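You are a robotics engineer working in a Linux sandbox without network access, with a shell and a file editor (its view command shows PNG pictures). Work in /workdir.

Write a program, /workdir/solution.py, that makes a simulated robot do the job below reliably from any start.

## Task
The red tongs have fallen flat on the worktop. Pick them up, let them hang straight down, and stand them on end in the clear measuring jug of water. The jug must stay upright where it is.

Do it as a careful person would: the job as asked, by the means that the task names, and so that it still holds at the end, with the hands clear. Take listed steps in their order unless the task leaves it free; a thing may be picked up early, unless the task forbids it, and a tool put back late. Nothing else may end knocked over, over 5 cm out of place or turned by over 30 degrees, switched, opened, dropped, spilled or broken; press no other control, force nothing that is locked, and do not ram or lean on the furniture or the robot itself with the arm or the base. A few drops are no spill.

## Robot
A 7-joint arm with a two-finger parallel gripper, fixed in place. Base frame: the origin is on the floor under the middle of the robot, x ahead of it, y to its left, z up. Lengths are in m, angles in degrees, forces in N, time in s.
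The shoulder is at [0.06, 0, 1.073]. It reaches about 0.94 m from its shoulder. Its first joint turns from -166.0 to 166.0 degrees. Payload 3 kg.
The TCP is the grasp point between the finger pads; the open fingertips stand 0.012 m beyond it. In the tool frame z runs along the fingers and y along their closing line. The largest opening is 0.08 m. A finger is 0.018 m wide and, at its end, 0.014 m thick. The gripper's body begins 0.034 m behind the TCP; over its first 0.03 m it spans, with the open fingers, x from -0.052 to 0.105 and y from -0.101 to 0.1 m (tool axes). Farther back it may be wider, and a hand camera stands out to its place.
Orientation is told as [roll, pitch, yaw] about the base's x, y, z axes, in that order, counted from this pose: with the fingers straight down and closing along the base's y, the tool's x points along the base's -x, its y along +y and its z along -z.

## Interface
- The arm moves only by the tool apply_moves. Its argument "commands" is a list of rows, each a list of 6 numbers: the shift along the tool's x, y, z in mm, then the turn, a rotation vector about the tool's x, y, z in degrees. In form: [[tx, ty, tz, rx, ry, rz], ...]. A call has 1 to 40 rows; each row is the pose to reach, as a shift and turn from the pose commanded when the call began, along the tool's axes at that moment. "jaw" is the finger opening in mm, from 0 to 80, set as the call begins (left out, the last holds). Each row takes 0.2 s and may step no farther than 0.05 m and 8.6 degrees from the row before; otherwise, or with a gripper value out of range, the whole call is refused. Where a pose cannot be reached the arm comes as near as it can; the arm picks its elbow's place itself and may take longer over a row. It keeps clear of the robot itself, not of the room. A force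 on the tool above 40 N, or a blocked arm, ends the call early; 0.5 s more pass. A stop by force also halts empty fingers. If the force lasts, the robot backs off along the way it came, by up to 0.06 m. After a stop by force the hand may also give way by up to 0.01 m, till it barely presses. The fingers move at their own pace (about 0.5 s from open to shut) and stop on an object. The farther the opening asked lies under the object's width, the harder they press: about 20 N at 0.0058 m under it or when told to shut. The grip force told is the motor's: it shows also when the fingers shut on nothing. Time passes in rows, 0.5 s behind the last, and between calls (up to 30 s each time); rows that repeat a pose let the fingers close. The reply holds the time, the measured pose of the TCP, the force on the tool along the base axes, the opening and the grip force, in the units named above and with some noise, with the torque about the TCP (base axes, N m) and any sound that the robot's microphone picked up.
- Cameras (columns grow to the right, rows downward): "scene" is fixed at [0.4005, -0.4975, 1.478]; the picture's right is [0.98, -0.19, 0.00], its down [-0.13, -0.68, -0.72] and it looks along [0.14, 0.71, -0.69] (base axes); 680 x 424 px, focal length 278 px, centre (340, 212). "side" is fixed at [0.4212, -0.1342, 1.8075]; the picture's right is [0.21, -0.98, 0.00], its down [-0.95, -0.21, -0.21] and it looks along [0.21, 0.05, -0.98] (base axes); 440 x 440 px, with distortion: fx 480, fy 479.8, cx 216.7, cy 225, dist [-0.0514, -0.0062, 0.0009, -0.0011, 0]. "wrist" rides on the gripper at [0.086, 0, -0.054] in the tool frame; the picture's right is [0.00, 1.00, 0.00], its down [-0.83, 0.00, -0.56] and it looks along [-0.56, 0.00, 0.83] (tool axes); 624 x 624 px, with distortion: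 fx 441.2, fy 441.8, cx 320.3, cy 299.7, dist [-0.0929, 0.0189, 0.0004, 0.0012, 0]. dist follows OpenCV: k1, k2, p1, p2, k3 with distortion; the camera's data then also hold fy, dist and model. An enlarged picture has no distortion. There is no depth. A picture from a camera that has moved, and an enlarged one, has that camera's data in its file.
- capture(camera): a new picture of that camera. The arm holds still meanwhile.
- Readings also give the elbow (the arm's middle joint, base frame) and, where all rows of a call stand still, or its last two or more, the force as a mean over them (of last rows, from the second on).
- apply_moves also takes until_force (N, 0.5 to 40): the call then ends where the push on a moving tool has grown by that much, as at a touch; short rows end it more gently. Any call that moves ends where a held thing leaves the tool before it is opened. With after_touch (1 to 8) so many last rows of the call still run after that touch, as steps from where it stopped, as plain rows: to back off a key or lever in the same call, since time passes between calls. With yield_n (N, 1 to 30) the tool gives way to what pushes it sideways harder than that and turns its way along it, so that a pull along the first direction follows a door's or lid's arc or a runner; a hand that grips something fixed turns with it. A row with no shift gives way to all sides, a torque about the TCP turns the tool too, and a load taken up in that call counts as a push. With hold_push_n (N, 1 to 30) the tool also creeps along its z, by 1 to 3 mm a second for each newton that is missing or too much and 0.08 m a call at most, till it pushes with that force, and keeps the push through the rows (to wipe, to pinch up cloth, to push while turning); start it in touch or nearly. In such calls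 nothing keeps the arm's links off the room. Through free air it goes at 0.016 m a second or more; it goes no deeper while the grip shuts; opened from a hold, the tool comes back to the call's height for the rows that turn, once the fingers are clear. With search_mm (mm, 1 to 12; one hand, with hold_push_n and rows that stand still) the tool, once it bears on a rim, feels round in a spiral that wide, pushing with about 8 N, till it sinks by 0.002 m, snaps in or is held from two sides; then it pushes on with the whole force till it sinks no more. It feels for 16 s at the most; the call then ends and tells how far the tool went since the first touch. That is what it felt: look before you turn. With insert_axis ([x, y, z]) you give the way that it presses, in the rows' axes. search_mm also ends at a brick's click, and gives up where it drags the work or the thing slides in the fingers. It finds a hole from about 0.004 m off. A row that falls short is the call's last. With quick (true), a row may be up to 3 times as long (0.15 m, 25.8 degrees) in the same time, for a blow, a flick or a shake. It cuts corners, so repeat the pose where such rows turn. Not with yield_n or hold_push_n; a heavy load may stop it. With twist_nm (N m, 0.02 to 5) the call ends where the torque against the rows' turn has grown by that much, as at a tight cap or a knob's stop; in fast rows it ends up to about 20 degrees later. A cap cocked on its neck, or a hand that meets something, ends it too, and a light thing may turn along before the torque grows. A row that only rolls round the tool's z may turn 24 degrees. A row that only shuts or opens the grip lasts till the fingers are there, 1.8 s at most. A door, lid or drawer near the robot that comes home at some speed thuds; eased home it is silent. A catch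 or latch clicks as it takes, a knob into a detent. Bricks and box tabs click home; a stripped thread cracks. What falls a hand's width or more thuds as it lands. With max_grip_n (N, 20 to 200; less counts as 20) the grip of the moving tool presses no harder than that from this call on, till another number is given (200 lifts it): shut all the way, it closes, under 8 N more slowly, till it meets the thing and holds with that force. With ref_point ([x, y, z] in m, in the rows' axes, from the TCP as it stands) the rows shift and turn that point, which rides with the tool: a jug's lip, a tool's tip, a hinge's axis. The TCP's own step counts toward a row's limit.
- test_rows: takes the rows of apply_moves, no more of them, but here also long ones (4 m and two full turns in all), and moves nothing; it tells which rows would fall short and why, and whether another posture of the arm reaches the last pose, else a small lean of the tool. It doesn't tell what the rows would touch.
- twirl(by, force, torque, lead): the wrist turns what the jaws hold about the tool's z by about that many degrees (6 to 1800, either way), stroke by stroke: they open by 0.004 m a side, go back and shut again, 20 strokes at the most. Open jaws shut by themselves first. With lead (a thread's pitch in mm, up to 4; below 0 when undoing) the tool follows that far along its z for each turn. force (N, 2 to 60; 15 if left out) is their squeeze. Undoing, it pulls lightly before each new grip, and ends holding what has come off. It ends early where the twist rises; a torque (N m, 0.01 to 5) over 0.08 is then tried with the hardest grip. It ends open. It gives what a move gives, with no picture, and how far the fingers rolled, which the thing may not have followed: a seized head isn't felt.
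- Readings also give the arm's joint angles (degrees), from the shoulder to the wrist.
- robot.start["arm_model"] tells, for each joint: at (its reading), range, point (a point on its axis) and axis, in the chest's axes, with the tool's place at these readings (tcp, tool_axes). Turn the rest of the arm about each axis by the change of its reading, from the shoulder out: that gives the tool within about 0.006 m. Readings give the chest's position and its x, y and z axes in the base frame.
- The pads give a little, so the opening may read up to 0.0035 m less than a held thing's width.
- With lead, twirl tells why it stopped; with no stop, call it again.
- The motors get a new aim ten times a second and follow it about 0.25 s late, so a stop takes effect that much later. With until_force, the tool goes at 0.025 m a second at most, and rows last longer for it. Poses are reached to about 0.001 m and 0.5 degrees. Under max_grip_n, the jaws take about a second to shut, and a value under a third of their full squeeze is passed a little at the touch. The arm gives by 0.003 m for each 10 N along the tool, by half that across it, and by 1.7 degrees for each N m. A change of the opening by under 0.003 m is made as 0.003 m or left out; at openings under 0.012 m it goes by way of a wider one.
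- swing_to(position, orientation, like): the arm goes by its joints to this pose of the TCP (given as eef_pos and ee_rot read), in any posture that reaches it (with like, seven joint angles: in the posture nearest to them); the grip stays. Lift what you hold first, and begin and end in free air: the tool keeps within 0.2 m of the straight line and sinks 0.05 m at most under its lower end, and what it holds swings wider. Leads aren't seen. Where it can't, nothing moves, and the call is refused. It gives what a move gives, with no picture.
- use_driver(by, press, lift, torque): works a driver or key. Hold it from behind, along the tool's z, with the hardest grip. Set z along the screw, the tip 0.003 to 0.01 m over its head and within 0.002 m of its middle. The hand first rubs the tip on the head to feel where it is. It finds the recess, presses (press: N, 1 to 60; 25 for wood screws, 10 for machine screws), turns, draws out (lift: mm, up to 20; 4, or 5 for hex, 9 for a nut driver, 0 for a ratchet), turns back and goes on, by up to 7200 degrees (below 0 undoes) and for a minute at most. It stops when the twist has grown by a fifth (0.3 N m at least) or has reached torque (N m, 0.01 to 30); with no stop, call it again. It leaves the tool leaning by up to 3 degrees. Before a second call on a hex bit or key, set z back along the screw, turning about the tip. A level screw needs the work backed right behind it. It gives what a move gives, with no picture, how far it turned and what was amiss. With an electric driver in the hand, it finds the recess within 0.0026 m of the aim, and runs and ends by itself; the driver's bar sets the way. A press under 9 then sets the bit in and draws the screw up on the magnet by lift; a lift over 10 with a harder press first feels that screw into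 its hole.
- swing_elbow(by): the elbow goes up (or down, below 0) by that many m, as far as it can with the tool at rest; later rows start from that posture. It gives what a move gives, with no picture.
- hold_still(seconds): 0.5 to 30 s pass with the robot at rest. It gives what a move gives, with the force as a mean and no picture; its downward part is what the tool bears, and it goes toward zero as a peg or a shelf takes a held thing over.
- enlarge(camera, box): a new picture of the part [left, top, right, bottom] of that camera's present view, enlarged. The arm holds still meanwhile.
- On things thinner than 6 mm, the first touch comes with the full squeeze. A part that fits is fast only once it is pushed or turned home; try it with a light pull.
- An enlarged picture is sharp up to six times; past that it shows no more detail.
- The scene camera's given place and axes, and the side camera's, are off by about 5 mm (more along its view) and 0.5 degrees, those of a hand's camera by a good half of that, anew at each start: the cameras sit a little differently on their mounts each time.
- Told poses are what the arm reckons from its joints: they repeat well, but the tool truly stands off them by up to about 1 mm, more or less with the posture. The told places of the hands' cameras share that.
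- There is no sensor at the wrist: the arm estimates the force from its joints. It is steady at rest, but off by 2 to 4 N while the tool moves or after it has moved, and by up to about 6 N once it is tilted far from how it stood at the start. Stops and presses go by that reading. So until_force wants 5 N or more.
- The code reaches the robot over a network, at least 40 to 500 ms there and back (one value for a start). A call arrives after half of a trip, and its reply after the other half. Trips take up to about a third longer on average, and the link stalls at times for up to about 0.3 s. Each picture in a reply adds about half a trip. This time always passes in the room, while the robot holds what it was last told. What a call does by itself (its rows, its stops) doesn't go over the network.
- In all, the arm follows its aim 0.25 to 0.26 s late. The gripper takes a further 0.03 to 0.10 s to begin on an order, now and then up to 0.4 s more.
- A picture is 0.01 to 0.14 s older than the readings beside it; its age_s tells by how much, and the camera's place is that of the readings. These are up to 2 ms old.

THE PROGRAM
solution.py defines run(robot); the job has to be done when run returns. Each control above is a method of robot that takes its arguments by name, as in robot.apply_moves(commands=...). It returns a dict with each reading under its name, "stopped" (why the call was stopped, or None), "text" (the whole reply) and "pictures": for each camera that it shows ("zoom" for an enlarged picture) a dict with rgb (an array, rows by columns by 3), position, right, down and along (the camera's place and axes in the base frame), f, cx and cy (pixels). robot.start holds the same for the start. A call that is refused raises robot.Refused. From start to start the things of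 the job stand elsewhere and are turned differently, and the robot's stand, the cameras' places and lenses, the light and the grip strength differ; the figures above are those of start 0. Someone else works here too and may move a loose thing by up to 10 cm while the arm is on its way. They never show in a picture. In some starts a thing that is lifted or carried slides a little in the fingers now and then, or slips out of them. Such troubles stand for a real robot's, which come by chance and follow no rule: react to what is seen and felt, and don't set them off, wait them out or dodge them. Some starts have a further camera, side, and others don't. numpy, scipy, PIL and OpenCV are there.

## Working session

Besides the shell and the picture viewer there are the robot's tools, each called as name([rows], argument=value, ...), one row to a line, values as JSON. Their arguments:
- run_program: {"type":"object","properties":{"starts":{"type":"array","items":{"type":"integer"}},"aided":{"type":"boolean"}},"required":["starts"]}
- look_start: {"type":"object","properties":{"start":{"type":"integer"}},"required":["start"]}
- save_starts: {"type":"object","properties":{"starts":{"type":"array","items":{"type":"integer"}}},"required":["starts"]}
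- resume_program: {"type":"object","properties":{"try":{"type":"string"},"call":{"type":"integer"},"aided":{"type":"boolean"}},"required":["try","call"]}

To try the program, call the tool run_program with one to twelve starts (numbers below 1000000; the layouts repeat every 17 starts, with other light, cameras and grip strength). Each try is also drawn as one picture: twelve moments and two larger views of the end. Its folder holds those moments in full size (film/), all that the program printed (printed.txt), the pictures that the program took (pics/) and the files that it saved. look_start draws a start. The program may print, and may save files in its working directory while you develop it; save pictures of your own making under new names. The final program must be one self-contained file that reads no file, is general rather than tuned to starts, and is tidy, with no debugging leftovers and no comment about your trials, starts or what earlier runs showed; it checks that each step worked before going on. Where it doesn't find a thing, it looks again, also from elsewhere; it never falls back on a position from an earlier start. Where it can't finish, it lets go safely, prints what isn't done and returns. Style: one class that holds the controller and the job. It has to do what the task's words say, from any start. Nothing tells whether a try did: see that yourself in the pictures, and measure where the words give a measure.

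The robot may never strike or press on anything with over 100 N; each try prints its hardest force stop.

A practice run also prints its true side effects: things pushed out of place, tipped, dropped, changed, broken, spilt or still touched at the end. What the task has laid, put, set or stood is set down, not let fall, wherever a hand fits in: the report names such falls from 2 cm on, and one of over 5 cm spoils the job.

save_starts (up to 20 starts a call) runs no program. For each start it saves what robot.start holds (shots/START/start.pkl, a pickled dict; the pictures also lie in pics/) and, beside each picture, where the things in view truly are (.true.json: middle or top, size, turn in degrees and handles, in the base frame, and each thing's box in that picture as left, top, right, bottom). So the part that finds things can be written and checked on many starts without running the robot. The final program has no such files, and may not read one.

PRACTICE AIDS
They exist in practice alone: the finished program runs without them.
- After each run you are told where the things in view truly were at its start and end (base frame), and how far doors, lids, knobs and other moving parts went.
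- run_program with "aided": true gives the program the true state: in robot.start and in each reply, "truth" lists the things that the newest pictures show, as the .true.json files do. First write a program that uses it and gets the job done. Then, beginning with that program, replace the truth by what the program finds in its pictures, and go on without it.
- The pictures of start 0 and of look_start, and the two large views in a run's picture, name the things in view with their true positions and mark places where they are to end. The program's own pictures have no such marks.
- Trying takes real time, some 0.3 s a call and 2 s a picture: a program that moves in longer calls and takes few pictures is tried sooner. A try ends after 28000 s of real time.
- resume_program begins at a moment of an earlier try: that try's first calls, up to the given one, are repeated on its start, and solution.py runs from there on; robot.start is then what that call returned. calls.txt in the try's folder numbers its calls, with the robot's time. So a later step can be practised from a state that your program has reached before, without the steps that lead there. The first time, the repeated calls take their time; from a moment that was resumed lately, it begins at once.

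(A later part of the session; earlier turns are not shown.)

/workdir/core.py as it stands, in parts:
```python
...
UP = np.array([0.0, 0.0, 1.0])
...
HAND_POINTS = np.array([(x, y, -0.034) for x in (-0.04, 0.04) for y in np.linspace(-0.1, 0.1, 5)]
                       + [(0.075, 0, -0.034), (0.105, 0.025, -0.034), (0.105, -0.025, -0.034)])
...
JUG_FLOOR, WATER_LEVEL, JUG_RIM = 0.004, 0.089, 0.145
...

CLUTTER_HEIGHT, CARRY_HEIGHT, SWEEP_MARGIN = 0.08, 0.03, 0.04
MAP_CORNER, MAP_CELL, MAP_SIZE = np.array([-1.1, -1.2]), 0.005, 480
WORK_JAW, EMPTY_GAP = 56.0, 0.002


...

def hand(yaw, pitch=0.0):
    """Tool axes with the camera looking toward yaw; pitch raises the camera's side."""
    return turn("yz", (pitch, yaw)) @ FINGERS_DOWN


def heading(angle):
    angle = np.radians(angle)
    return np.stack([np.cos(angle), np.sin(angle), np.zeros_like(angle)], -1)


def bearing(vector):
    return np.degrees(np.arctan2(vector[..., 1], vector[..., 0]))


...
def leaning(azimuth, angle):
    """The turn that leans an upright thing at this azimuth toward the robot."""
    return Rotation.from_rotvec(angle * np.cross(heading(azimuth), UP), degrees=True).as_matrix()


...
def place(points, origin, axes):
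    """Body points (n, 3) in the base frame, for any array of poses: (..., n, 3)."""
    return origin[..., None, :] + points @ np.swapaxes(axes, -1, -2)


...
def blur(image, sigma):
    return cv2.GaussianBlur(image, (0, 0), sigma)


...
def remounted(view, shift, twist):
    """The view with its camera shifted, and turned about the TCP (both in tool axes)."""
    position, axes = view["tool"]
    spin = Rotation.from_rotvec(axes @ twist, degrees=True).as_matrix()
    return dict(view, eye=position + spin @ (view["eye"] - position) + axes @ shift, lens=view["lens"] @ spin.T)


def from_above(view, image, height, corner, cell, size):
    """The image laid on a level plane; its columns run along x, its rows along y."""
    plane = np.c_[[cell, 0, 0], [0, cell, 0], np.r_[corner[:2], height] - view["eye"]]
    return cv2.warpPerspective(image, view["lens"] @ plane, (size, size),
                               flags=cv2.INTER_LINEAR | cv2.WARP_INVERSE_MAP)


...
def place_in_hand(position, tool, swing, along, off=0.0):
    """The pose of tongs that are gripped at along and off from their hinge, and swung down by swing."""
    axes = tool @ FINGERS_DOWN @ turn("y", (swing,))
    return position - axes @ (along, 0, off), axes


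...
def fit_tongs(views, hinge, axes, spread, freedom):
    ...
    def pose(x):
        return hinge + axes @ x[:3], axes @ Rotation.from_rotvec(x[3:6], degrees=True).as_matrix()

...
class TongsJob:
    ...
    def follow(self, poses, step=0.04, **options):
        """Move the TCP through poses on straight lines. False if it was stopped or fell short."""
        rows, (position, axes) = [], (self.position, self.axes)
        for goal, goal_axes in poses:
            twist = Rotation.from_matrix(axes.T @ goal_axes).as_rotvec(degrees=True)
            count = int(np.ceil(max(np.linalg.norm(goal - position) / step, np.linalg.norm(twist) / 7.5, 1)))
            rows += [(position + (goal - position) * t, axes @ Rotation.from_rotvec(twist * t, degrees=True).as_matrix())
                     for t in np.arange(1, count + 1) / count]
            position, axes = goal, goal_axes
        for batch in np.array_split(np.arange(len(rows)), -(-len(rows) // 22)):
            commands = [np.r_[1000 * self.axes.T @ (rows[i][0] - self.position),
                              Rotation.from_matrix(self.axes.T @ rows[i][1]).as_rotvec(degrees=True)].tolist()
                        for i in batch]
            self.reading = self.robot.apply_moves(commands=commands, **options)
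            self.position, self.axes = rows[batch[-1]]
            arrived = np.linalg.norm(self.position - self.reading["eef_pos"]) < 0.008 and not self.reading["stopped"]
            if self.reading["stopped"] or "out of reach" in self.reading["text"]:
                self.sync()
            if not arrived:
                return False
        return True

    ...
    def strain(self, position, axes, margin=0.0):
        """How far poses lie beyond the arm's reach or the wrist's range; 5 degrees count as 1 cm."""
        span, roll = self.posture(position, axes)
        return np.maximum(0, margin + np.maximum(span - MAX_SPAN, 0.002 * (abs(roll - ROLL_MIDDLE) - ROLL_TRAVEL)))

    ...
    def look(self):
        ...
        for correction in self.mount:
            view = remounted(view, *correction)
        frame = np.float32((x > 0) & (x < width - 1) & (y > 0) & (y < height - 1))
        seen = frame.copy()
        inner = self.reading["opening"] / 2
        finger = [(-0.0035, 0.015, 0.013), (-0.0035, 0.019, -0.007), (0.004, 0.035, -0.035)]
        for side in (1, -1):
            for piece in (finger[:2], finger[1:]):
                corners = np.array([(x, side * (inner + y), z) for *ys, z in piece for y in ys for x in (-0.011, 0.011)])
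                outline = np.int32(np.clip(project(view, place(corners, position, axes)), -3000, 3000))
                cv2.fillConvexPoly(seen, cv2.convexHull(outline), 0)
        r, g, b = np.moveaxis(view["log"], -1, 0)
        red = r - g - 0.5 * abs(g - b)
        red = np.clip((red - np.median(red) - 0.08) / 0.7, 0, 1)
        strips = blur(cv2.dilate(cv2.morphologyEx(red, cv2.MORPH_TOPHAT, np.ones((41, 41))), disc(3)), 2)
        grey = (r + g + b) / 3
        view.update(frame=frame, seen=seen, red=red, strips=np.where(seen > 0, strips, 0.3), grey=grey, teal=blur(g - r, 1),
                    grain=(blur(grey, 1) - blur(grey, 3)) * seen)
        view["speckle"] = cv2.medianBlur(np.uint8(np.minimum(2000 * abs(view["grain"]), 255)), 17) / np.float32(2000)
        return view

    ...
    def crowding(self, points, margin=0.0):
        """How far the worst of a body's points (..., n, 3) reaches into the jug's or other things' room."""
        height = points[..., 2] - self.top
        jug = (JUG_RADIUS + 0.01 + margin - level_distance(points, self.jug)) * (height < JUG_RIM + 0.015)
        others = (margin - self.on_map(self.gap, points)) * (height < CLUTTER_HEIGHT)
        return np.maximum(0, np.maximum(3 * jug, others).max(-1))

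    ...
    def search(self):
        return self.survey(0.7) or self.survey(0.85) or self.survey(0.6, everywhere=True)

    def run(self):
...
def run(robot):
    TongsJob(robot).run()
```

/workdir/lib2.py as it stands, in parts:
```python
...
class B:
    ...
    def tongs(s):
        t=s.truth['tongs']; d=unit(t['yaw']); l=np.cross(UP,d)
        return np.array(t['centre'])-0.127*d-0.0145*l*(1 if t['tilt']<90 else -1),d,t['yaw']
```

```bash
cd /workdir; sed -n 420,720p core.py
```

```text
                         options={"initial_simplex": rough + 0.0005 * np.eye(4, 3), "xatol": 2e-5}).x
        self.correct_mount(views, error, np.zeros(3))

    def measure_height(self, views):
        """Find the worktop's height and the camera's tilt for which neighbouring views agree best."""
        pairs = sorted(zip(views, views[1:]), key=lambda pair: -min(v["speckle"].mean() for v in pair))[:3]

        def agreement(height, twist):
            total = 0
            for a, b in pairs:
                corner = (a["eye"] + b["eye"]) / 2 - 0.27
                plans = (from_above(remounted(v, np.zeros(3), twist), v["grain"], height, corner, 0.002, 270) for v in (a, b))
                total += float(np.vdot(*(np.clip(plan, -0.1, 0.1) for plan in plans)))
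            return total

        rough = max(self.shoulder[2] + np.arange(-0.4, 0.0, 0.003), key=lambda height: agreement(height, np.zeros(3)))
        best = minimize(lambda x: -agreement(rough + x[0] / 100, x[1:]), np.zeros(4), method="Nelder-Mead",
                        options={"initial_simplex": 0.3 * np.eye(5, 4), "xatol": 0.01, "fatol": 1}).x
        self.top = rough + best[0] / 100
        self.correct_mount(views, np.zeros(3), best[1:])

    def map_worktop(self, views):
        """Map the bare worktop, where neighbouring views show the same grain. Before it is open floor."""
        def plan(view, name):
            return from_above(view, view[name], self.top, MAP_CORNER, MAP_CELL / 2, 2 * MAP_SIZE)

        def smooth(image):
            return blur(image, 3.5)[::2, ::2]

        def signed_distance(mask):
            inside, outside = (cv2.distanceTransform(np.uint8(m), cv2.DIST_L2, 5) for m in (mask, ~mask))
            return MAP_CELL * (inside - outside)

        seen = [plan(v, "seen") for v in views]
        grain = [np.clip(plan(v, "grain"), -0.06, 0.06) for v in views]
        speckled = smooth(sum((plan(v, "speckle") - 0.02) * s for v, s in zip(views, seen))) > 0
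        agree = smooth(sum((a * b - 0.15 * (a * a + b * b)) * s * t
                           for a, b, s, t in zip(grain, grain[1:], seen, seen[1:]))) >= 0
        bare = np.uint8(speckled & agree)
        for operation, radius in ((cv2.MORPH_OPEN, 3), (cv2.MORPH_CLOSE, 7), (cv2.MORPH_OPEN, 9)):
            bare = cv2.morphologyEx(bare, operation, disc(radius))
        _, labels = cv2.connectedComponents(bare)
        bare = labels == np.bincount(labels[labels > 0], minlength=2)[1:].argmax() + 1
        cells = MAP_CORNER + MAP_CELL * np.dstack(np.meshgrid(np.arange(MAP_SIZE), np.arange(MAP_SIZE)))
        radius = level_distance(cells, self.shoulder[:2])
        sector = np.int32(bearing(cells - self.shoulder[:2]) + 180)
        front = np.full(361, np.inf)
        np.minimum.at(front, sector[bare], radius[bare])
        self.room = signed_distance(bare)
        self.edge = signed_distance(radius >= front[sector])
        self.gap = signed_distance(bare | (radius < front[sector] + 0.04))

    def spot_jug(self, view, near, reach):
        """The jug's place near a point, by the teal disc of its water, and a score from 0 to 1."""
        cell = 0.002
        size, corner, level = int(2 * (reach + 0.06) / cell), near[:2] - reach - 0.06, self.top + WATER_LEVEL
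        teal = blur(from_above(view, view["teal"], level, corner, cell, size), 0.75)
        clear = cv2.erode(from_above(view, view["seen"] * (view["red"] < 0.15), level, corner, cell, size), disc(2))
        dx, dy = (cv2.Sobel(teal, -1, *order) / (8 * cell) for order in ((1, 0), (0, 1)))
        scale = clear / (np.hypot(dx, dy) + 4)
        y, x = np.mgrid[-30:31, -30:31]
        distance = np.hypot(x, y) + 1e-6
        ring = np.clip(1 - abs(distance - WATER_RADIUS / cell), 0, 1)
        ring /= ring.sum()
        across, down, shown = (cv2.filter2D(image, -1, kernel, borderType=cv2.BORDER_CONSTANT) for image, kernel in
                               ((dx * scale, ring * x / distance), (dy * scale, ring * y / distance), (clear, ring)))
        score = -(across + down) / np.maximum(shown, 0.75)
        row, column = np.unravel_index(score.argmax(), score.shape)
        return np.r_[corner + cell * np.array([column, row]), self.top], score.max()

    def spot_tongs(self, views):
        """The tongs in these views, lying flat, on edge, upright or in the jug; None if not there."""
        yaws = np.arange(0.0, 360, 3)
        anchor = np.array([0.09, arm_offset(0.09, OPEN), 0])
        rays = []
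        for view in views:
            rows, columns = np.nonzero((view["strips"][::4, ::4] > 0.6) & (view["red"][::4, ::4] > 0.5))
            pixels = np.c_[4 * columns, 4 * rows, np.ones(len(rows))][::len(rows) // 500 + 1]
            rays.append((view["eye"], pixels @ np.linalg.inv(view["lens"]).T))
        guesses = []
        for roll, pitch, height in ((0, 0, HALF_THICK), (90, -OPEN, 0.009), (0, 90, LENGTH)):
            axes = turn("xyz", (roll, pitch, yaws))
            anchors = axes @ anchor
            level = self.top + height + anchors[0, 2]
            points = np.concatenate([eye + ray * (level - eye[2]) / ray[:, 2:] for eye, ray in rays])
            guesses.append((points[:, None] - anchors, axes))
        if self.jug is not None:
            roll, pitch, yaw = np.mgrid[0:180:20, 62:86:4, 0:360:10].reshape(3, -1)
            axes = turn("xyz", (roll, pitch, yaw))
            tips = self.jug + np.mgrid[-2:3, -2:3, 0:1].reshape(3, -1).T * 0.01 + JUG_FLOOR * UP
            guesses.append((tips[:, None] - LENGTH * axes[:, :, 0], axes))
        freedom = (0.02, 0.02, 0.02, 20, 10, 10, 0) if len(views) > 1 else (0.02, 0.02, 0, 0, 0, 10, 0)
        best, best_match = None, 0.7
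        for hinges, axes in guesses:
            if len(hinges):
                scores = probe_tongs(views, hinges, axes)
                i, j = np.unravel_index(scores.argmax(), scores.shape)
                if scores[i, j] > 0.5:
                    *pose, _, match = fit_tongs(views, hinges[i, j], axes[j], OPEN, freedom)
                    if 0.45 < match < 0.9:
                        *pose, _, match = fit_tongs(views, *pose, OPEN, freedom)
                    if match > best_match:
                        best, best_match = tuple(pose), match
        return best

    def survey(self, radius, everywhere=False):
        """Look over the worktop as far as it goes, and map it. True if tongs and jug were seen."""
        self.set_jaw(80)
        views = {}
        for azimuths, leading in ((range(22, -67, -22), np.s_[:, -200:]), (range(44, 133, 22), np.s_[:, :200])):
            for azimuth in azimuths:
                view = views[azimuth] = self.look_down(azimuth, radius)
                if not everywhere and (view["speckle"][leading] > 0.02).mean() < 0.2:
                    break
        views = [views[azimuth] for azimuth in sorted(views)]
        if max((v["speckle"] > 0.02).mean() for v in views) < 0.1:
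            return False
        self.calibrate(views)
        self.measure_height(views)
        self.map_worktop(views)
        self.jug = self.tongs = None
        sightings = sorted((self.spot_jug(v, v["eye"], 0.35) for v in views), key=lambda found: -found[1])
        for point, score in sightings[:3]:
            if score < 0.65:
                above = self.look_down(self.azimuth(point), level_distance(point, self.shoulder) + 0.03)
                point, score = self.spot_jug(above, point, 0.12)
            if score > 0.52:
                self.jug = point
                break
        sightings = [(pose, v) for v in views if (pose := self.spot_tongs([v]))]
        sightings.sort(key=lambda found: level_distance(self.middle(found[0]), found[1]["eye"]))
        for pose, _ in sightings:
            if self.find_tongs(self.middle(pose)):
                break
        return self.jug is not None and self.tongs is not None

    def find_tongs(self, near):
        """Look for the tongs, and for the jug if it shows, around a point."""
        views = self.look_around(near)
        if self.jug is not None:
            point, score = max((self.spot_jug(v, self.jug, 0.13) for v in views), key=lambda found: found[1])
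            if score > 0.55:
                self.jug = point
        self.tongs = self.spot_tongs(views)
        return self.tongs is not None

    def tongs_stayed(self, tolerance):
        """Look again from close by and refine the pose. False if the tongs are not where they were."""
        hinge, axes = self.tongs
        plumb = np.eye(3)[abs(axes[2]).argmax()]
        *pose, _, match = fit_tongs([self.look()], hinge, axes, OPEN, np.r_[0.02 * (1 - plumb), 10 * plumb, 0])
        if match < 0.7:
            return False
        self.tongs = tuple(pose)
        return np.linalg.norm(pose[0] - hinge) < tolerance and angle_between(pose[1], axes) < 800 * tolerance

    def measure_grip(self, view):
        """See how the tongs hang in the fingers. False if they are not there."""
        if not self.holds():
            return False
        view = dict(view, seen=view["frame"])
        position, tool = view["tool"]
        small = dict(view, lens=np.diag([0.25, 0.25, 1]) @ view["lens"])
        shown = blur(view["red"], 6)[::4, ::4]

        def likeness(pose):
            drawn = blur(draw_tongs(small, *pose, SHUT, (0, 0) + shown.shape[::-1]), 1.5)
            return np.vdot(drawn, shown) / np.sqrt(np.vdot(drawn, drawn) + 1)

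        def grips():
            if self.grip is not None:
                yield self.held()
            for swings in ((SWING, SWING - 6, SWING + 6), range(20, 111, 5)):
                yield max((place_in_hand(position, tool, swing, along, off) for swing in swings
                           for along in np.arange(-0.003, 0.035, 0.005) for off in (-0.006, -0.001, 0.004)), key=likeness)

        fits = []
        for guess in grips():
            fits.append(fit_tongs([view], *guess, SHUT, (0.01, 0.002, 0.005, 3, 5, 2, 3)))
            if fits[-1][3] > 0.9:
                break
        hinge, axes, spread, match = max(fits, key=lambda fit: fit[3])
        if match < 0.7:
            return False
        around_tips = np.zeros_like(view["seen"])
        cv2.circle(around_tips, np.int32(project(view, hinge + 0.23 * axes[:, 0])).tolist(), 60, 1, -1)
        view["seen"] = view["seen"] * around_tips
        *pose, _, match = fit_tongs([view], hinge, axes, spread, (0, 0, 0, 0, 5, 2, 2))
        if match > 0.6:
            hinge, axes = pose
        self.grip = tool.T @ (hinge - position), tool.T @ axes
        return True

    # ---------------------------------------------------------------- planning

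    @staticmethod
    def middle(pose):
        return pose[0] + 0.12 * pose[1][:, 0]

    @staticmethod
    def on_map(grid, points):
        return sample(grid, (points[..., :2] - MAP_CORNER) / MAP_CELL, outside=-1.0)

    def crowding(self, points, margin=0.0):
        """How far the worst of a body's points (..., n, 3) reaches into the jug's or other things' room."""
        height = points[..., 2] - self.top
        jug = (JUG_RADIUS + 0.01 + margin - level_distance(points, self.jug)) * (height < JUG_RIM + 0.015)
        others = (margin - self.on_map(self.gap, points)) * (height < CLUTTER_HEIGHT)
        return np.maximum(0, np.maximum(3 * jug, others).max(-1))

    def hand_trouble(self, position, axes, margin=0.0):
        return 3 * self.strain(position, axes, margin) + self.crowding(place(HAND_POINTS, position, axes), margin)

    def swing_point(self, hinge, yaw, angle):
        """Where the pinch is when the tongs are raised by angle on their tips."""
        lever, angle = LENGTH - PINCH_AT - 0.013, np.radians(angle)
        along = PINCH_AT + lever * (1 - np.cos(angle))
        return hinge * (1, 1, 0) + along * heading(yaw) + (self.top + PINCH_HEIGHT + lever * np.sin(angle)) * UP

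    def swing_trouble(self, hinge, yaw, margin=0.0):
        """Zero where flat tongs can be raised on their tips and turned, their hinge never toward the edge."""
        axes = hand(yaw)
        trouble = 3 * self.strain(self.swing_point(hinge, yaw, 0) + 0.05 * UP, axes, margin)
        for angle in (0, 15, 30, SWING + 5):
            trouble = np.maximum(trouble, self.hand_trouble(self.swing_point(hinge, yaw, angle), axes, margin))
        points = place(TONGS_POINTS, hinge, turn("z", (yaw,)))
        overhang = np.maximum(0, 0.025 + 2 * margin - self.on_map(self.room, points[..., 1:, :]).min(-1))
        inland, tips_inland = self.on_map(self.edge, hinge), self.on_map(self.edge, hinge + LENGTH * heading(yaw))
        exposed = np.maximum(0, np.maximum(0.1, tips_inland - 0.04) + 2 * margin - inland)
        long_turn = 0.002 * np.maximum(0, self.posture(hinge, axes)[1] + 20)
        return trouble + overhang + exposed + long_turn + self.crowding(points, margin)

    def shift_path(self, start, tool, end, spin, lift):
        """Places and turns of the hand that shifts the lying tongs; it draws away from the jug first."""
        points = np.r_[place(TONGS_POINTS, *self.tongs), place(HAND_POINTS, start, tool)]
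        nearest = points[level_distance(points, self.jug).argmin()] - self.jug
        via = start + max(0.0, JUG_RADIUS + 0.015 - np.hypot(*nearest[:2])) * heading(bearing(nearest))
        stages = [(0, 0.015)] + [(t, lift) for t in np.linspace(0, 1, 13)]
        return [(via + t * (end - via) + height * UP, turn("z", (t * spin,))) for t, height in stages]

    def good_places(self):
        """Places where the tongs could be raised well, as turns, hinges and costs."""
        yaw = bearing(self.tongs[1][:, 0])
        dx, dy, spin = np.mgrid[-0.4:0.41:0.02, -0.4:0.41:0.02, -180:181:10].reshape(3, -1)
        middles = self.middle(self.tongs) * (1, 1, 0) + np.c_[dx, dy, 0 * dx + self.top + HALF_THICK]
        hinges = middles - 0.12 * heading(yaw + spin)
        room = np.minimum(self.on_map(self.room, middles), self.on_map(self.room, hinges + 0.22 * heading(yaw + spin)))
        cost = (20 * self.swing_trouble(hinges, yaw + spin, 0.012) + 0.5 * np.hypot(dx, dy) + 0.0005 * abs(spin)
                - 1.5 * np.minimum(room, 0.12))
        best = np.argsort(cost)[:2000]
        return spin[best], hinges[best], cost[best]

    def plan_shift(self):
        """The best way to lay the tongs in a good place: (along, tool axes, new hinge, turn, lift)."""
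        hinge, axes = self.tongs
        spin, hinges, place_cost = self.good_places()
        grasps = []
        for along, flip, lean in product((0.02, 0.05, 0.08, 0.11, 0.14), (0, 180), (0, 12, 24)):
            for azimuth in [self.azimuth(self.middle(self.tongs)), bearing(self.jug - hinge)][:1 + (lean > 0)]:
                tool = leaning(azimuth, lean) @ self.face_up(axes) @ hand(flip)
                trouble = self.hand_trouble(self.grasp_point(along, tool), tool, 0.005)
                grasps.append((25 * trouble + 0.003 * lean + 30 * (along - 0.08) ** 2, along, tool))
        grasps.sort(key=lambda grasp: grasp[0])
        plans = []
        for (grasp_cost, along, tool), lift in product(grasps[:16], (0.04, JUG_RIM + 0.04)):
            start = self.grasp_point(along, tool)
            ends = hinges + turn("z", (spin,)) @ (start - hinge)
            roll = self.posture(start, tool)[1] - spin + wrap(self.azimuth(ends) - self.azimuth(start))
            cost = (place_cost + grasp_cost + 4 * lift + 25 * self.hand_trouble(ends, turn("z", (spin,)) @ tool, 0.005)
                    + 0.1 * np.maximum(0, abs(roll - ROLL_MIDDLE) - ROLL_TRAVEL))
            for position, spun in self.shift_path(start, tool, ends, spin, lift):
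                points = place(TONGS_POINTS - (along, 0, 0), position, spun @ axes)
                exposed = np.maximum(0, 0.08 - self.on_map(self.edge, points[:, 2]))
                grazing = np.maximum(0, SWEEP_MARGIN - self.on_map(self.gap, points).min(-1))
                cost += (20 * self.crowding(np.concatenate([points, place(HAND_POINTS, position, spun @ tool)], 1), 0.01)
                         + 10 * self.strain(position, spun @ tool) + 0.5 * exposed + (20 if lift < CLUTTER_HEIGHT else 1.5) * grazing)
            i = cost.argmin()
            plans.append((cost[i], along, tool, hinges[i], spin[i], lift))
        return min(plans, key=lambda plan: plan[0])[1:]

    def plan_way(self):
        """Poses that take the held tongs to a place beside the jug that is clear and far from the edge."""
        pivot = (self.position + self.tips()) / 2
        dx, dy, bow = np.mgrid[-0.36:0.37:0.02, -0.36:0.37:0.02, -0.12:0.13:0.04].reshape(3, -1)
        shifts = (self.jug - pivot) * (1, 1, 0) + np.c_[dx, dy, 0 * dx]
        bows = bow[:, None] * heading(self.azimuth(pivot + shifts / 2))
        roll = self.posture(self.position, self.axes)[1]
        spin = roll + 165 + wrap(self.azimuth(pivot + shifts) - self.azimuth(self.position))
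        stations = place(np.array([(x, 0, 0) for x in (0.14, 0.2, LENGTH)]), *self.grip)
        cost, paths = 0.3 * abs(bow), []
        for t in np.linspace(0, 1, 17)[1:]:
            spun = turn("z", (t * spin,))
            position = pivot + t * shifts + np.sin(np.pi * t) * bows + spun @ (self.position - pivot)
            axes = spun @ self.axes
            points = place(stations, position, axes)
            beyond_hinge = np.minimum(self.on_map(self.edge, position + 0.16 * axes[:, :, 0]), 0.12)
            room = np.minimum(self.on_map(self.room, points).min(-1), 0.08)
            cost += 10 * self.strain(position, axes) + 3 * self.crowding(points, 0.02) - 0.3 * room - beyond_hinge
            paths.append((position, axes))
        plumb = position * (1, 1, 0) + self.top * UP
        cost += (30 * self.crowding(plumb[:, None], 0.04) + level_distance(plumb, self.jug)
```

```bash
cd /workdir; sed -n 720,1004p core.py; cat debug.py; cat sm.py
```

```text
        cost += (30 * self.crowding(plumb[:, None], 0.04) + level_distance(plumb, self.jug)
                 - 3 * np.minimum(self.on_map(self.edge, plumb), 0.22) - np.minimum(self.on_map(self.gap, plumb), 0.1))
        best = cost.argmin()
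        return [(position[best], axes[best]) for position, axes in paths]

    @staticmethod
    def face_up(axes):
        """The tongs look the same from both faces: their axes with z upward."""
        return axes if axes[2, 2] >= 0 else axes * (1, -1, -1)

    def grasp_point(self, along, tool):
        """The TCP for a firm grasp of lying tongs, high enough for the lower fingertip."""
        hinge, axes = self.tongs
        point = hinge + along * axes[:, 0]
        lowest = self.top + 0.003 + abs(tool[2]) @ (0.009, jaw_around(along) / 2000 + 0.005, 0.012)
        return np.r_[point[:2], max(point[2], lowest)]

    def hanging(self, tips, lean=0.0):
        """The hand's pose that has the held tongs hang to a point, leaning toward the robot by lean."""
        axes = turn("yz", (90 + lean, self.azimuth(tips) + 180))
        tool = axes @ self.grip[1].T
        return tips - LENGTH * axes[:, 0] - tool @ self.grip[0], tool

    def hanging_in_reach(self, tips, least=0.0):
        """The same with the least lean that the reach allows; in the jug, clear of its rim."""
        depth = max(0.0, self.top + JUG_RIM - tips[2]) if level_distance(tips, self.jug) < RIM_RADIUS else 0.0
        for lean in np.arange(least, 40):
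            inward = min(FINAL_OFFSET * least / FINAL_LEAN, RIM_RADIUS - 0.016 - depth * np.tan(np.radians(lean)))
            pose = self.hanging(tips - inward * heading(self.azimuth(tips)), lean)
            if self.posture(*pose)[0] < MAX_SPAN + 0.004:
                break
        return pose

    def held(self):
        """Hinge and axes of the held tongs."""
        return self.position + self.axes @ self.grip[0], self.axes @ self.grip[1]

    def tips(self):
        hinge, axes = self.held()
        return hinge + LENGTH * axes[:, 0]

    def carry_level(self):
        return max(self.tips()[2], self.top + CARRY_HEIGHT)

    def in_jug(self):
        """True if both arms go down inside the rim to the jug's floor."""
        arms = place(on_arms((0.12, LENGTH)), *self.tongs)
        return level_distance(arms, self.jug).max() < RIM_RADIUS + 0.009 and arms[:, 2].min() < self.top + 0.03

    # ------------------------------------------------------------------- steps

    def reach_down(self, grasp, jaw=WORK_JAW, looks=3):
        """Bring the open fingers around lying tongs, looking again on the way; grasp() gives the pose."""
        position, axes = grasp()
        self.set_jaw(jaw)
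        self.travel(np.r_[position[:2], self.top + 0.32], axes)
        for height, tolerance in ((0.16, 0.014), (0.055, 0.008), (0.0, 0.007))[:looks]:
            position, axes = grasp()
            path = self.vertical(position, axes, self.position[2], position[2] + height)
            guard = {"until_force": 9} if height < 0.1 else {}
            if not (self.follow(path, **guard) and self.tongs_stayed(tolerance)):
                return False
        return self.go(*grasp(), until_force=9)

    def shift_tongs(self):
        """Lay the tongs where there is room and reach to raise them."""
        along, tool, new_hinge, spin, lift = self.plan_shift()
        first = self.tongs[1]
        new_axes = turn("z", (bearing(first[:, 0]) + spin,))

        def grasp():
            axes = turn("z", (bearing(self.tongs[1][:, 0]) - bearing(first[:, 0]),)) @ tool
            return self.grasp_point(along, axes), axes

        if not self.reach_down(grasp, jaw_around(along)):
            return
        self.set_jaw(0)
        self.rest()
        start, tool = self.position, self.axes
        change = new_axes @ self.face_up(self.tongs[1]).T
        end = new_hinge + change @ (start - self.tongs[0]) + 0.002 * UP
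        path = self.shift_path(start, tool, end, spin, lift)
        self.way = [(start, tool)] + [self.drawn_in(position, spun @ tool) for position, spun in path]
        if self.holds() and self.follow(self.way[1:], step=0.02) and self.holds():
            self.go(end, change @ tool, step=0.005, until_force=8)
        if not self.holds():
            return
        if self.position[2] < end[2] + 0.012:
            self.tongs = new_hinge, new_axes
            self.slack = min(0.04, self.slack + 0.006)
        else:
            self.lay_down()
        self.set_jaw(jaw_around(along))

    def topple(self):
        """Tip tongs that rest on one arm back onto their face."""
        def astride():
            hinge, axes = self.tongs
            poses = [(np.r_[(hinge + along * axes[:, 0])[:2], self.top + 0.015 + 0.22 * along], hand(bearing(axes[:, 0]) + skew))
                     for skew in (0, 180, 35, -35, 145, -145) for along in (0.12, 0.22, 0.02)]
            return min(poses, key=lambda pose: self.hand_trouble(*pose))

        if self.reach_down(astride, 76, looks=1):
            ends = [self.position + 0.065 * heading(bearing(self.tongs[1][:, 0]) + side) for side in (90, -90)]
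            self.go(min(ends, key=lambda end: 5 * self.hand_trouble(end, self.axes) - self.on_map(self.room, end)),
                    step=0.008, until_force=8)

    def pinch(self):
        """Close the fingers lightly, so that the tongs can swing between them."""
        self.set_jaw(PINCH_JAW + 10)
        self.set_jaw(PINCH_JAW)
        return self.holds() and 1000 * self.reading["opening"] > PINCH_JAW - 1

    def grip_firmly(self):
        """Shut the fingers on upright tongs. True if these are felt and seen in them."""
        self.set_jaw(0)
        self.rest()
        return self.measure_grip(self.look())

    def take_upright(self):
        """Pick up tongs that stand on their tips."""
        def grasp():
            hinge, axes = self.tongs
            tools = [axes * face @ turn("y", (-swing,)) @ FINGERS_DOWN for swing in (SWING, 75, 90)
                     for face in ((1, 1, 1), (1, -1, -1))]
            position = hinge + 0.016 * axes[:, 0]
            return position, min(tools, key=lambda tool: self.strain(position - 0.05 * tool[:, 2], tool, 0.005))

        self.set_jaw(WORK_JAW)
        position, tool = grasp()
        self.travel(position - 0.14 * tool[:, 2], tool)
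        for distance, tolerance in ((0.1, 0.015), (0.045, 0.008)):
            position, tool = grasp()
            if not (self.go(position - distance * tool[:, 2], tool) and self.tongs_stayed(tolerance)):
                return False
        self.way = [grasp()]
        return self.follow(self.way, step=0.012) and self.pinch() and self.lift_clear() and self.grip_firmly()

    def lift_clear(self):
        """Lift upright tongs to over the rim's height; they lean in where the reach ends."""
        tips, path = self.tongs[0] + LENGTH * self.tongs[1][:, 0], []
        for lift in np.linspace(0, JUG_RIM + CARRY_HEIGHT, 10)[1:]:
            for lean in range(40):
                spun = leaning(self.azimuth(tips), lean)
                pose = tips + lift * UP + spun @ (self.position - tips), spun @ self.axes
                if self.posture(*pose)[0] < MAX_SPAN + 0.004:
                    break
            path.append(pose)
        self.way += path
        return self.follow(path, step=0.02) and self.holds()

    def raise_tongs(self):
        """Pinch the tongs by the hinge, raise them on their tips so that they swing down, and grip."""
        def grasp():
            yaw = bearing(self.tongs[1][:, 0])
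            return self.swing_point(self.tongs[0], yaw, 0), hand(yaw)

        if not (self.reach_down(grasp) and self.pinch()):
            return False
        hinge, yaw = self.tongs[0], bearing(self.tongs[1][:, 0])
        self.way = [(self.swing_point(hinge, yaw, angle), self.axes) for angle in np.arange(0, SWING + 1, 4)]
        return self.follow(self.way) and self.holds() and self.grip_firmly()

    def bring_near(self):
        """Take the slanting tongs to the jug's side, low over bare worktop, and turn their tips toward the robot."""
        axes = hand(bearing(-self.axes[:, 0]))
        tips = np.r_[self.tips()[:2], self.carry_level()]
        position = tips - axes @ self.axes.T @ (self.tips() - self.position)
        if not (self.go(*self.drawn_in(position, axes), step=0.015) and self.holds()):
            return False
        path = self.plan_way()
        self.way += path
        return self.follow(path, step=0.03) and self.measure_grip(self.look())

    def hang_straight(self):
        """Tilt the hand until the tongs are seen to hang straight down."""
        tips = np.r_[self.position[:2], self.carry_level()]
        for _ in range(4):
            self.go(*self.hanging_in_reach(tips), step=0.02)
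            if not self.measure_grip(self.look()):
                return False
            if angle_between(self.hanging_in_reach(tips)[1], self.axes) < 3:
                return True
        return False

    def carry_to(self, point):
        """Lift the tips over the rim's height and take them across to a point."""
        start, end = self.tips(), np.r_[point[:2], self.top + JUG_RIM + CARRY_HEIGHT]
        lifted = np.r_[start[:2], end[2]]
        tips = np.r_[np.linspace(start, lifted, int(abs(end[2] - start[2]) / 0.02) + 2)[1:],
                     np.linspace(lifted, end, int(level_distance(start, end) / 0.025) + 2)[1:]]
        return self.follow([self.hanging_in_reach(p) for p in tips], step=0.03) and self.holds()

    def over_jug(self, tolerance):
        """Look, and note how the tongs hang and where the jug is. True if their tips are over its middle."""
        view = self.look()
        if not self.measure_grip(view):
            return False
        point, score = self.spot_jug(view, self.jug, 0.16)
        if score < 0.48:
            return False
        self.jug = point
        return level_distance(self.tips(), point) < tolerance

    def lower_into_jug(self):
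        """Lower the tips until they touch the jug's floor, checking the grip on the way."""
        floor, rim = self.top + JUG_FLOOR, self.top + JUG_RIM

        def pose(height):
            lean = np.interp(height, (floor + 0.02, floor + 0.06), (FINAL_LEAN, 0))
            return self.hanging_in_reach(np.r_[self.jug[:2], height], lean)

        if not (self.follow([pose(rim + 0.025), pose(rim - 0.025)], step=0.01, until_force=8) and self.over_jug(0.025)):
            return False
        self.follow([pose(z) for z in np.linspace(rim - 0.03, floor + 0.02, 12)], until_force=8)
        for _ in range(3):
            if not (self.measure_grip(self.look()) and self.tips()[2] < floor + 0.04):
                return False
            self.follow([pose(floor - 0.002)], step=0.002, until_force=5)
            if self.tips()[2] < floor + 0.015:
                return self.holds()
        return False

    def stand_in_jug(self):
        """Take the gripped tongs into the jug. True when they rest on its floor, ready to be let go."""
        if not (self.bring_near() and self.hang_straight()):
            return False
        origin = self.tips()
        for attempt in range(1, 9):
            if self.carry_to(self.jug) and self.over_jug(0.012) and self.lower_into_jug():
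                return True
            if attempt % 2 == 0 and self.holds():
                self.carry_to(origin)
                self.over_jug(0)
            if not self.holds():
                break
        return False

    def let_go(self):
        """Open in small steps, so that the tongs spread and settle on their tips between the fingers."""
        for jaw in np.arange(1000 * self.reading["opening"] + 5, 34, 3.5):
            self.set_jaw(jaw)

    def lay_down(self):
        """Take the tongs back the way they came, until they rest where they were."""
        gaps = [np.linalg.norm(p - self.position) + 0.002 * angle_between(a, self.axes) for p, a in self.way]
        self.follow(self.way[int(np.argmin(gaps))::-1], step=0.015, until_force=12)
        self.grip = None

    def next_step(self):
        """Do what the tongs' pose calls for, and clear the hand. Returns where to look for them then."""
        hinge, axes = self.tongs
        self.way = []
        upright, tilt = axes[2, 0] < -0.8, np.degrees(np.arccos(min(1.0, abs(axes[2, 2]))))
        if not upright and tilt > 50:
            self.topple()
        elif not upright and (tilt > 6 or self.swing_trouble(hinge, bearing(axes[:, 0])) > 0.002 + self.slack):
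            self.shift_tongs()
        elif (self.take_upright() if upright else self.raise_tongs()) and self.stand_in_jug():
            self.let_go()
        elif self.holds() and self.way:
            self.lay_down()
        near = self.middle(self.tongs if self.grip is None else self.held())
        self.back_off()
        return near

    def search(self):
        return self.survey(0.7) or self.survey(0.85) or self.survey(0.6, everywhere=True)

    def run(self):
        found = self.search()
        for _ in range(30):
            if not found or self.in_jug():
                break
            found = self.find_tongs(self.next_step()) or self.search()
        if not found:
            print("Not done: I can't see the tongs or the jug.")
        elif not self.in_jug():
            print("Not done: the tongs don't stand in the jug.")
        else:
            print("Done: the tongs stand in the jug.")


def run(robot):
    TongsJob(robot).run()


# ---- development logging
import pickle, time, traceback
_log=open('log.txt','w'); _views=[]; _depth=[0]
def L(*a): _log.write('  '*_depth[0]+' '.join(str(x) for x in a)+'\n'); _log.flush()
def _f(x,n=3): return '['+' '.join(f'{v:.{n}f}' for v in np.ravel(x))+']'
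class _Proxy:
    def __init__(s,r): s._r=r; s.start={'arm_model':{'point':[[0.06,0,0]]},'chest position':[0,0,1.073],**r.start}; s.Refused=r.Refused; s.truth={}; s.n=0; s.note(r.start)
    def note(s,r):
        for t in r.get('truth') or []:
            if 'centre' in t and t['name'] in('tongs','measuring jug'):
                o=s.truth.get(t['name'])
                if o and t['name']!='tongs' and np.linalg.norm(np.subtract(o['centre'],t['centre']))>0.0015: L('!!JUG moved',o['centre'],t['centre'],t['tilt'])
                s.truth[t['name']]=t
    def __getattr__(s,k):
        f=getattr(s._r,k)
        def g(**kw):
            s.n+=1
            try: r=f(**kw)
            except s.Refused as e: L('!!REFUSED',k,e); raise
            s.note(r)
            if r.get('stopped'): L('!!STOP',s.n,k,r['stopped'][:90],_f(r['eef_pos']),'F',_f(r['contact_force'],1),'o',r['opening'],kw.get('until_force'))
            return r
        return g
def _state(j):
    r=j.reading; t=j.robot.truth.get('tongs')
    return f"#{j.robot.n} t{r['clock']:.0f} o{1000*r['opening']:.1f} g{r['grip_force']:.0f} p{_f(r['eef_pos'])} q{_f(np.array(r['joint angles'])[[2,3,4,6]],0)}"+(f" T{_f(t['centre'])} y{t['yaw']:.0f} tl{t['tilt']} z{t['foot_top_z'][0]}" if t else '')
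def _pose(p): return 'None' if p is None else f"h{_f(p[0],4)} e1{_f(p[1][:,0],2)} e3z{p[1][2,2]:.2f} yaw{bearing(p[1][:,0]):.1f}"
def _wrap(name,extra=None):
    f=getattr(TongsJob,name)
    def g(j,*a,**k):
        _depth[0]+=1
        try: r=f(j,*a,**k)
        finally: _depth[0]-=1
        L(name,r if isinstance(r,(bool,np.bool_,type(None))) else '',extra(j,r) if extra else '',_state(j)); return r
    setattr(TongsJob,name,g)
def _grip(j,r):
    if j.grip is None: return ''
    h,A=j.grip; return f"a{np.degrees(np.arctan2(A[2,0],-A[0,0])):.1f} s{-1000*h@A[:,0]:.1f} off{-1000*h@A[:,2]:.1f} y{1000*h[1]:.1f} side{np.degrees(A[1,0]):.1f} tips{_f(j.tips())} tilt{np.degrees(np.arccos(min(1,-j.held()[1][2,0]))):.1f}"
_wrap('survey',lambda j,r:f"top{j.top} jug{j.jug}")
for n in('find_tongs','tongs_stayed'): _wrap(n,lambda j,r:_pose(j.tongs))
_wrap('measure_grip',_grip); _wrap('over_jug',lambda j,r:_f(j.jug))
_wrap('plan_shift',lambda j,r:f"along{r[0]} tz{r[1][2,2]:.2f} to{_f(r[2])} spin{r[3]:.0f} lift{r[4]}")
for n in('reach_down','shift_tongs','raise_tongs','bring_near','hang_straight','carry_to','lower_into_jug','stand_in_jug','let_go','back_off','topple','take_upright','lay_down','lift_clear'):
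    if hasattr(TongsJob,n): _wrap(n)
_sjaw=TongsJob.set_jaw
def _sj2(j,mm):
    _sjaw(j,mm)
    if mm==PINCH_JAW: L('pinch',_state(j))
TongsJob.set_jaw=_sj2
_fit=fit_tongs
def fit_tongs(*a):
    r=_fit(*a); L(f'fit {r[3]:.2f} sp{r[2]:.1f} e1z{r[1][2,0]:.2f} e3z{r[1][2,2]:.2f}'); return r
_spot=TongsJob.spot_jug
def _sj(j,*a):
    r=_spot(j,*a)
    if r[1]>0.45 or a[2]<0.2: L('jug?',_f(r[0][:2]),round(float(r[1]),2))
    return r
TongsJob.spot_jug=_sj
_follow=TongsJob.follow
def _fo(j,poses,*a,**k):
    r=_follow(j,poses,*a,**k)
    if not r and not j.reading['stopped']: L('!!SHORT',_f(poses[-1][0]),_state(j),j.reading['joint angles'],[l for l in j.reading['text'].split('\n') if 'reach' in l])
    return r
TongsJob.follow=_fo
_look=TongsJob.look
def _lk(j):
    v=_look(j); _views.append(dict(n=j.robot.n,reading={k:j.reading[k] for k in('eef_pos','ee_rot','opening','grip_force')},mount=list(j.mount),top=j.top,jug=j.jug,truth=dict(j.robot.truth)))
    pickle.dump(_views,open('views.pkl','wb')); return v
TongsJob.look=_lk
def run(robot):
    try: TongsJob(_Proxy(robot)).run()
    except Exception: L(traceback.format_exc()); raise
import sys,glob,re
for d in sorted(glob.glob(f'runs/{sys.argv[1]}_start*'),key=lambda d:int(d.split('start')[1])):
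    L=open(d+'/log.txt').read().split('\n'); out=[]
    for l in L:
        w=l.split()
        if not w: continue
        n=re.search(r'#(\d+)',l); n=n.group(1) if n else ''
        if w[0] in('shift_tongs','topple','lay_down'): out.append(w[0][:5]+'#'+n)
        elif w[0] in('survey',): out.append('survey'+w[1][0])
        elif w[0] in('raise_tongs','take_upright','stand_in_jug'): out.append(w[0][:5]+w[1][0]+'#'+n)
        elif w[0] in('find_tongs','measure_grip','bring_near','hang_straight','carry_to','lower_into_jug','over_jug','reach_down') and w[1]!='True': out.append(f'{w[0][:7]}{w[1][0]}#{n}')
        elif w[0].startswith('!!'):
            if 'as much as was asked' in l and l.rstrip().endswith(' 5'): continue
            out.append(w[0]+(w[1]+('(left)' if 'left the tool' in l else '(force)' if 'force' in l else '(?)') if w[0]=='!!STOP' else n))
        elif w[0]=='Traceback': out.append('CRASH')
    hs=[re.search(r'tilt([\d.]+)',L[i-1]) for i,l in enumerate(L) if l.strip().startswith('hang_straight True')]
    last=[l for l in L if l.startswith('find_tongs')]
    tl=re.search(r'tl(\d+)',last[-1]) if last else None; e=re.search(r'e1\[(.*?)\]',last[-1]) if last else None
    import math
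    print(d.split('start')[1],' '.join(out),'| hang',[h.group(1) for h in hs if h],'tl',tl and abs(int(tl.group(1))-90),'seen',e and round(math.degrees(math.asin(min(1,math.hypot(*map(float,e.group(1).split()[:2])))))))
```

```bash
cd /workdir; cp core.py core_v3.py; awk 'length>120{print FILENAME": "FNR": "length}' core.py; python -m pyflakes core.py 2>&1 | head; for c in $(grep -oE '\b[A-Z][A-Z_]{2,}\b' core.py | sort -u); do n=$(grep -ow $c core.py | wc -l); if [ $n -lt 2 ]; then echo "once: $c"; fi; done; for f in $(grep -oP 'def \K\w+' core.py | sort -u); do n=$(grep -ow $f core.py | wc -l); if [ $n -lt 2 ]; then echo "unused def: $f"; fi; done
```

```text
core.py: 255: 121
core.py: 366: 121
core.py: 374: 124
core.py: 431: 126
core.py: 594: 122
core.py: 694: 121
core.py: 695: 134
core.py: 818: 129
python3.13: No module named pyflakes
once: BORDER_CONSTANT
once: BORDER_REPLICATE
once: INTER_AREA
once: INTER_CUBIC
once: INTER_LINEAR
once: MORPH_CLOSE
once: MORPH_ELLIPSE
once: MORPH_TOPHAT
once: WARP_INVERSE_MAP
unused def: __init__
```

```bash
cd /workdir; python - <<'EOF'
s=open('core.py').read()
def rep(a,b):
    global s
    assert s.count(a)==1,(s.count(a),a)
    s=s.replace(a,b)
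rep('''            rows += [(position + (goal - position) * t, axes @ Rotation.from_rotvec(twist * t, degrees=True).as_matrix())
                     for t in np.arange(1, count + 1) / count]
''','''            rows += [(position + (goal - position) * t, axes @ turn_about(twist * t))
                     for t in np.arange(1, count + 1) / count]
''')
rep('''def hand(yaw, pitch=0.0):''','''def turn_about(vector):
    """The rotation matrix for a rotation vector."""
    return Rotation.from_rotvec(vector, degrees=True).as_matrix()


def hand(yaw, pitch=0.0):''')
rep('''    return Rotation.from_rotvec(angle * np.cross(heading(azimuth), UP), degrees=True).as_matrix()''','''    return turn_about(angle * np.cross(heading(azimuth), UP))''')
rep('''    spin = Rotation.from_rotvec(axes @ twist, degrees=True).as_matrix()''','''    spin = turn_about(axes @ twist)''')
rep('''axes @ Rotation.from_rotvec(x[3:6], degrees=True).as_matrix()''','''axes @ turn_about(x[3:6])''')
rep('''                corners = np.array([(x, side * (inner + y), z) for *ys, z in piece for y in ys for x in (-0.011, 0.011)])
''','''                corners = np.array([(x, side * (inner + y), z)
                                    for *ys, z in piece for y in ys for x in (-0.011, 0.011)])
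''')
rep('''        view.update(frame=frame, seen=seen, red=red, strips=np.where(seen > 0, strips, 0.3), grey=grey, teal=blur(g - r, 1),
                    grain=(blur(grey, 1) - blur(grey, 3)) * seen)
''','''        view.update(frame=frame, seen=seen, red=red, strips=np.where(seen > 0, strips, 0.3), grey=grey,
                    teal=blur(g - r, 1), grain=(blur(grey, 1) - blur(grey, 3)) * seen)
''')
rep('''                plans = (from_above(remounted(v, np.zeros(3), twist), v["grain"], height, corner, 0.002, 270) for v in (a, b))
''','''                plans = (from_above(remounted(v, np.zeros(3), twist), v["grain"], height, corner, 0.002, 270)
                         for v in (a, b))
''')
rep('''                yield max((place_in_hand(position, tool, swing, along, off) for swing in swings
                           for along in np.arange(-0.003, 0.035, 0.005) for off in (-0.006, -0.001, 0.004)), key=likeness)
''','''                choices = product(swings, np.arange(-0.003, 0.035, 0.005), (-0.006, -0.001, 0.004))
                yield max((place_in_hand(position, tool, *choice) for choice in choices), key=likeness)
''')
rep('''                cost += (20 * self.crowding(np.concatenate([points, place(HAND_POINTS, position, spun @ tool)], 1), 0.01)
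                         + 10 * self.strain(position, spun @ tool) + 0.5 * exposed + (20 if lift < CLUTTER_HEIGHT else 1.5) * grazing)
''','''                moving = np.concatenate([points, place(HAND_POINTS, position, spun @ tool)], 1)
                cost += (20 * self.crowding(moving, 0.01) + 10 * self.strain(position, spun @ tool)
                         + 0.5 * exposed + (20 if lift == LOW_LIFT else 1.5) * grazing)
''')
rep('''product(grasps[:16], (0.04, JUG_RIM + 0.04)):''','''product(grasps[:16], (LOW_LIFT, HIGH_LIFT)):''')
rep('''            poses = [(np.r_[(hinge + along * axes[:, 0])[:2], self.top + 0.015 + 0.22 * along], hand(bearing(axes[:, 0]) + skew))
                     for skew in (0, 180, 35, -35, 145, -145) for along in (0.12, 0.22, 0.02)]
''','''            poses = [(np.r_[(hinge + along * axes[:, 0])[:2], self.top + 0.015 + 0.22 * along],
                      hand(bearing(axes[:, 0]) + skew))
                     for skew, along in product((0, 180, 35, -35, 145, -145), (0.12, 0.22, 0.02))]
''')
rep('''CLUTTER_HEIGHT, CARRY_HEIGHT, SWEEP_MARGIN = 0.08, 0.03, 0.04
MAP_CORNER, MAP_CELL, MAP_SIZE = np.array([-1.1, -1.2]), 0.005, 480
WORK_JAW, EMPTY_GAP = 56.0, 0.002
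''','''# The height allowed for other things, and the room left under hanging and beside lying tongs.
CLUTTER_HEIGHT, CARRY_HEIGHT, SWEEP_MARGIN = 0.08, 0.03, 0.04
# Lying tongs are shifted low over bare worktop, or else over everything.
LOW_LIFT, HIGH_LIFT = 0.04, JUG_RIM + 0.04
# The map of the worktop.
MAP_CORNER, MAP_CELL, MAP_SIZE = np.array([-1.1, -1.2]), 0.005, 480
# The jaws' usual gap (mm), and the reading under which they are shut on nothing.
WORK_JAW, EMPTY_GAP = 56.0, 0.002
''')
rep('''    def search(self):
''','''    def search(self):
        """Survey the worktop; if that fails, farther out, and then all around."""
''')
rep('''    def run(self):
        found''','''    def run(self):
        """Look, act and look again, until the tongs are seen to stand in the jug."""
        found''')
open('core.py','w').write(s)
EOF
awk 'length>120{print FILENAME": "FNR": "length}' core.py; python -c "import core"; cat core.py debug.py > solution.py; python -c "import ast;ast.parse(open('solution.py').read())"
```

```text
(no output)
```

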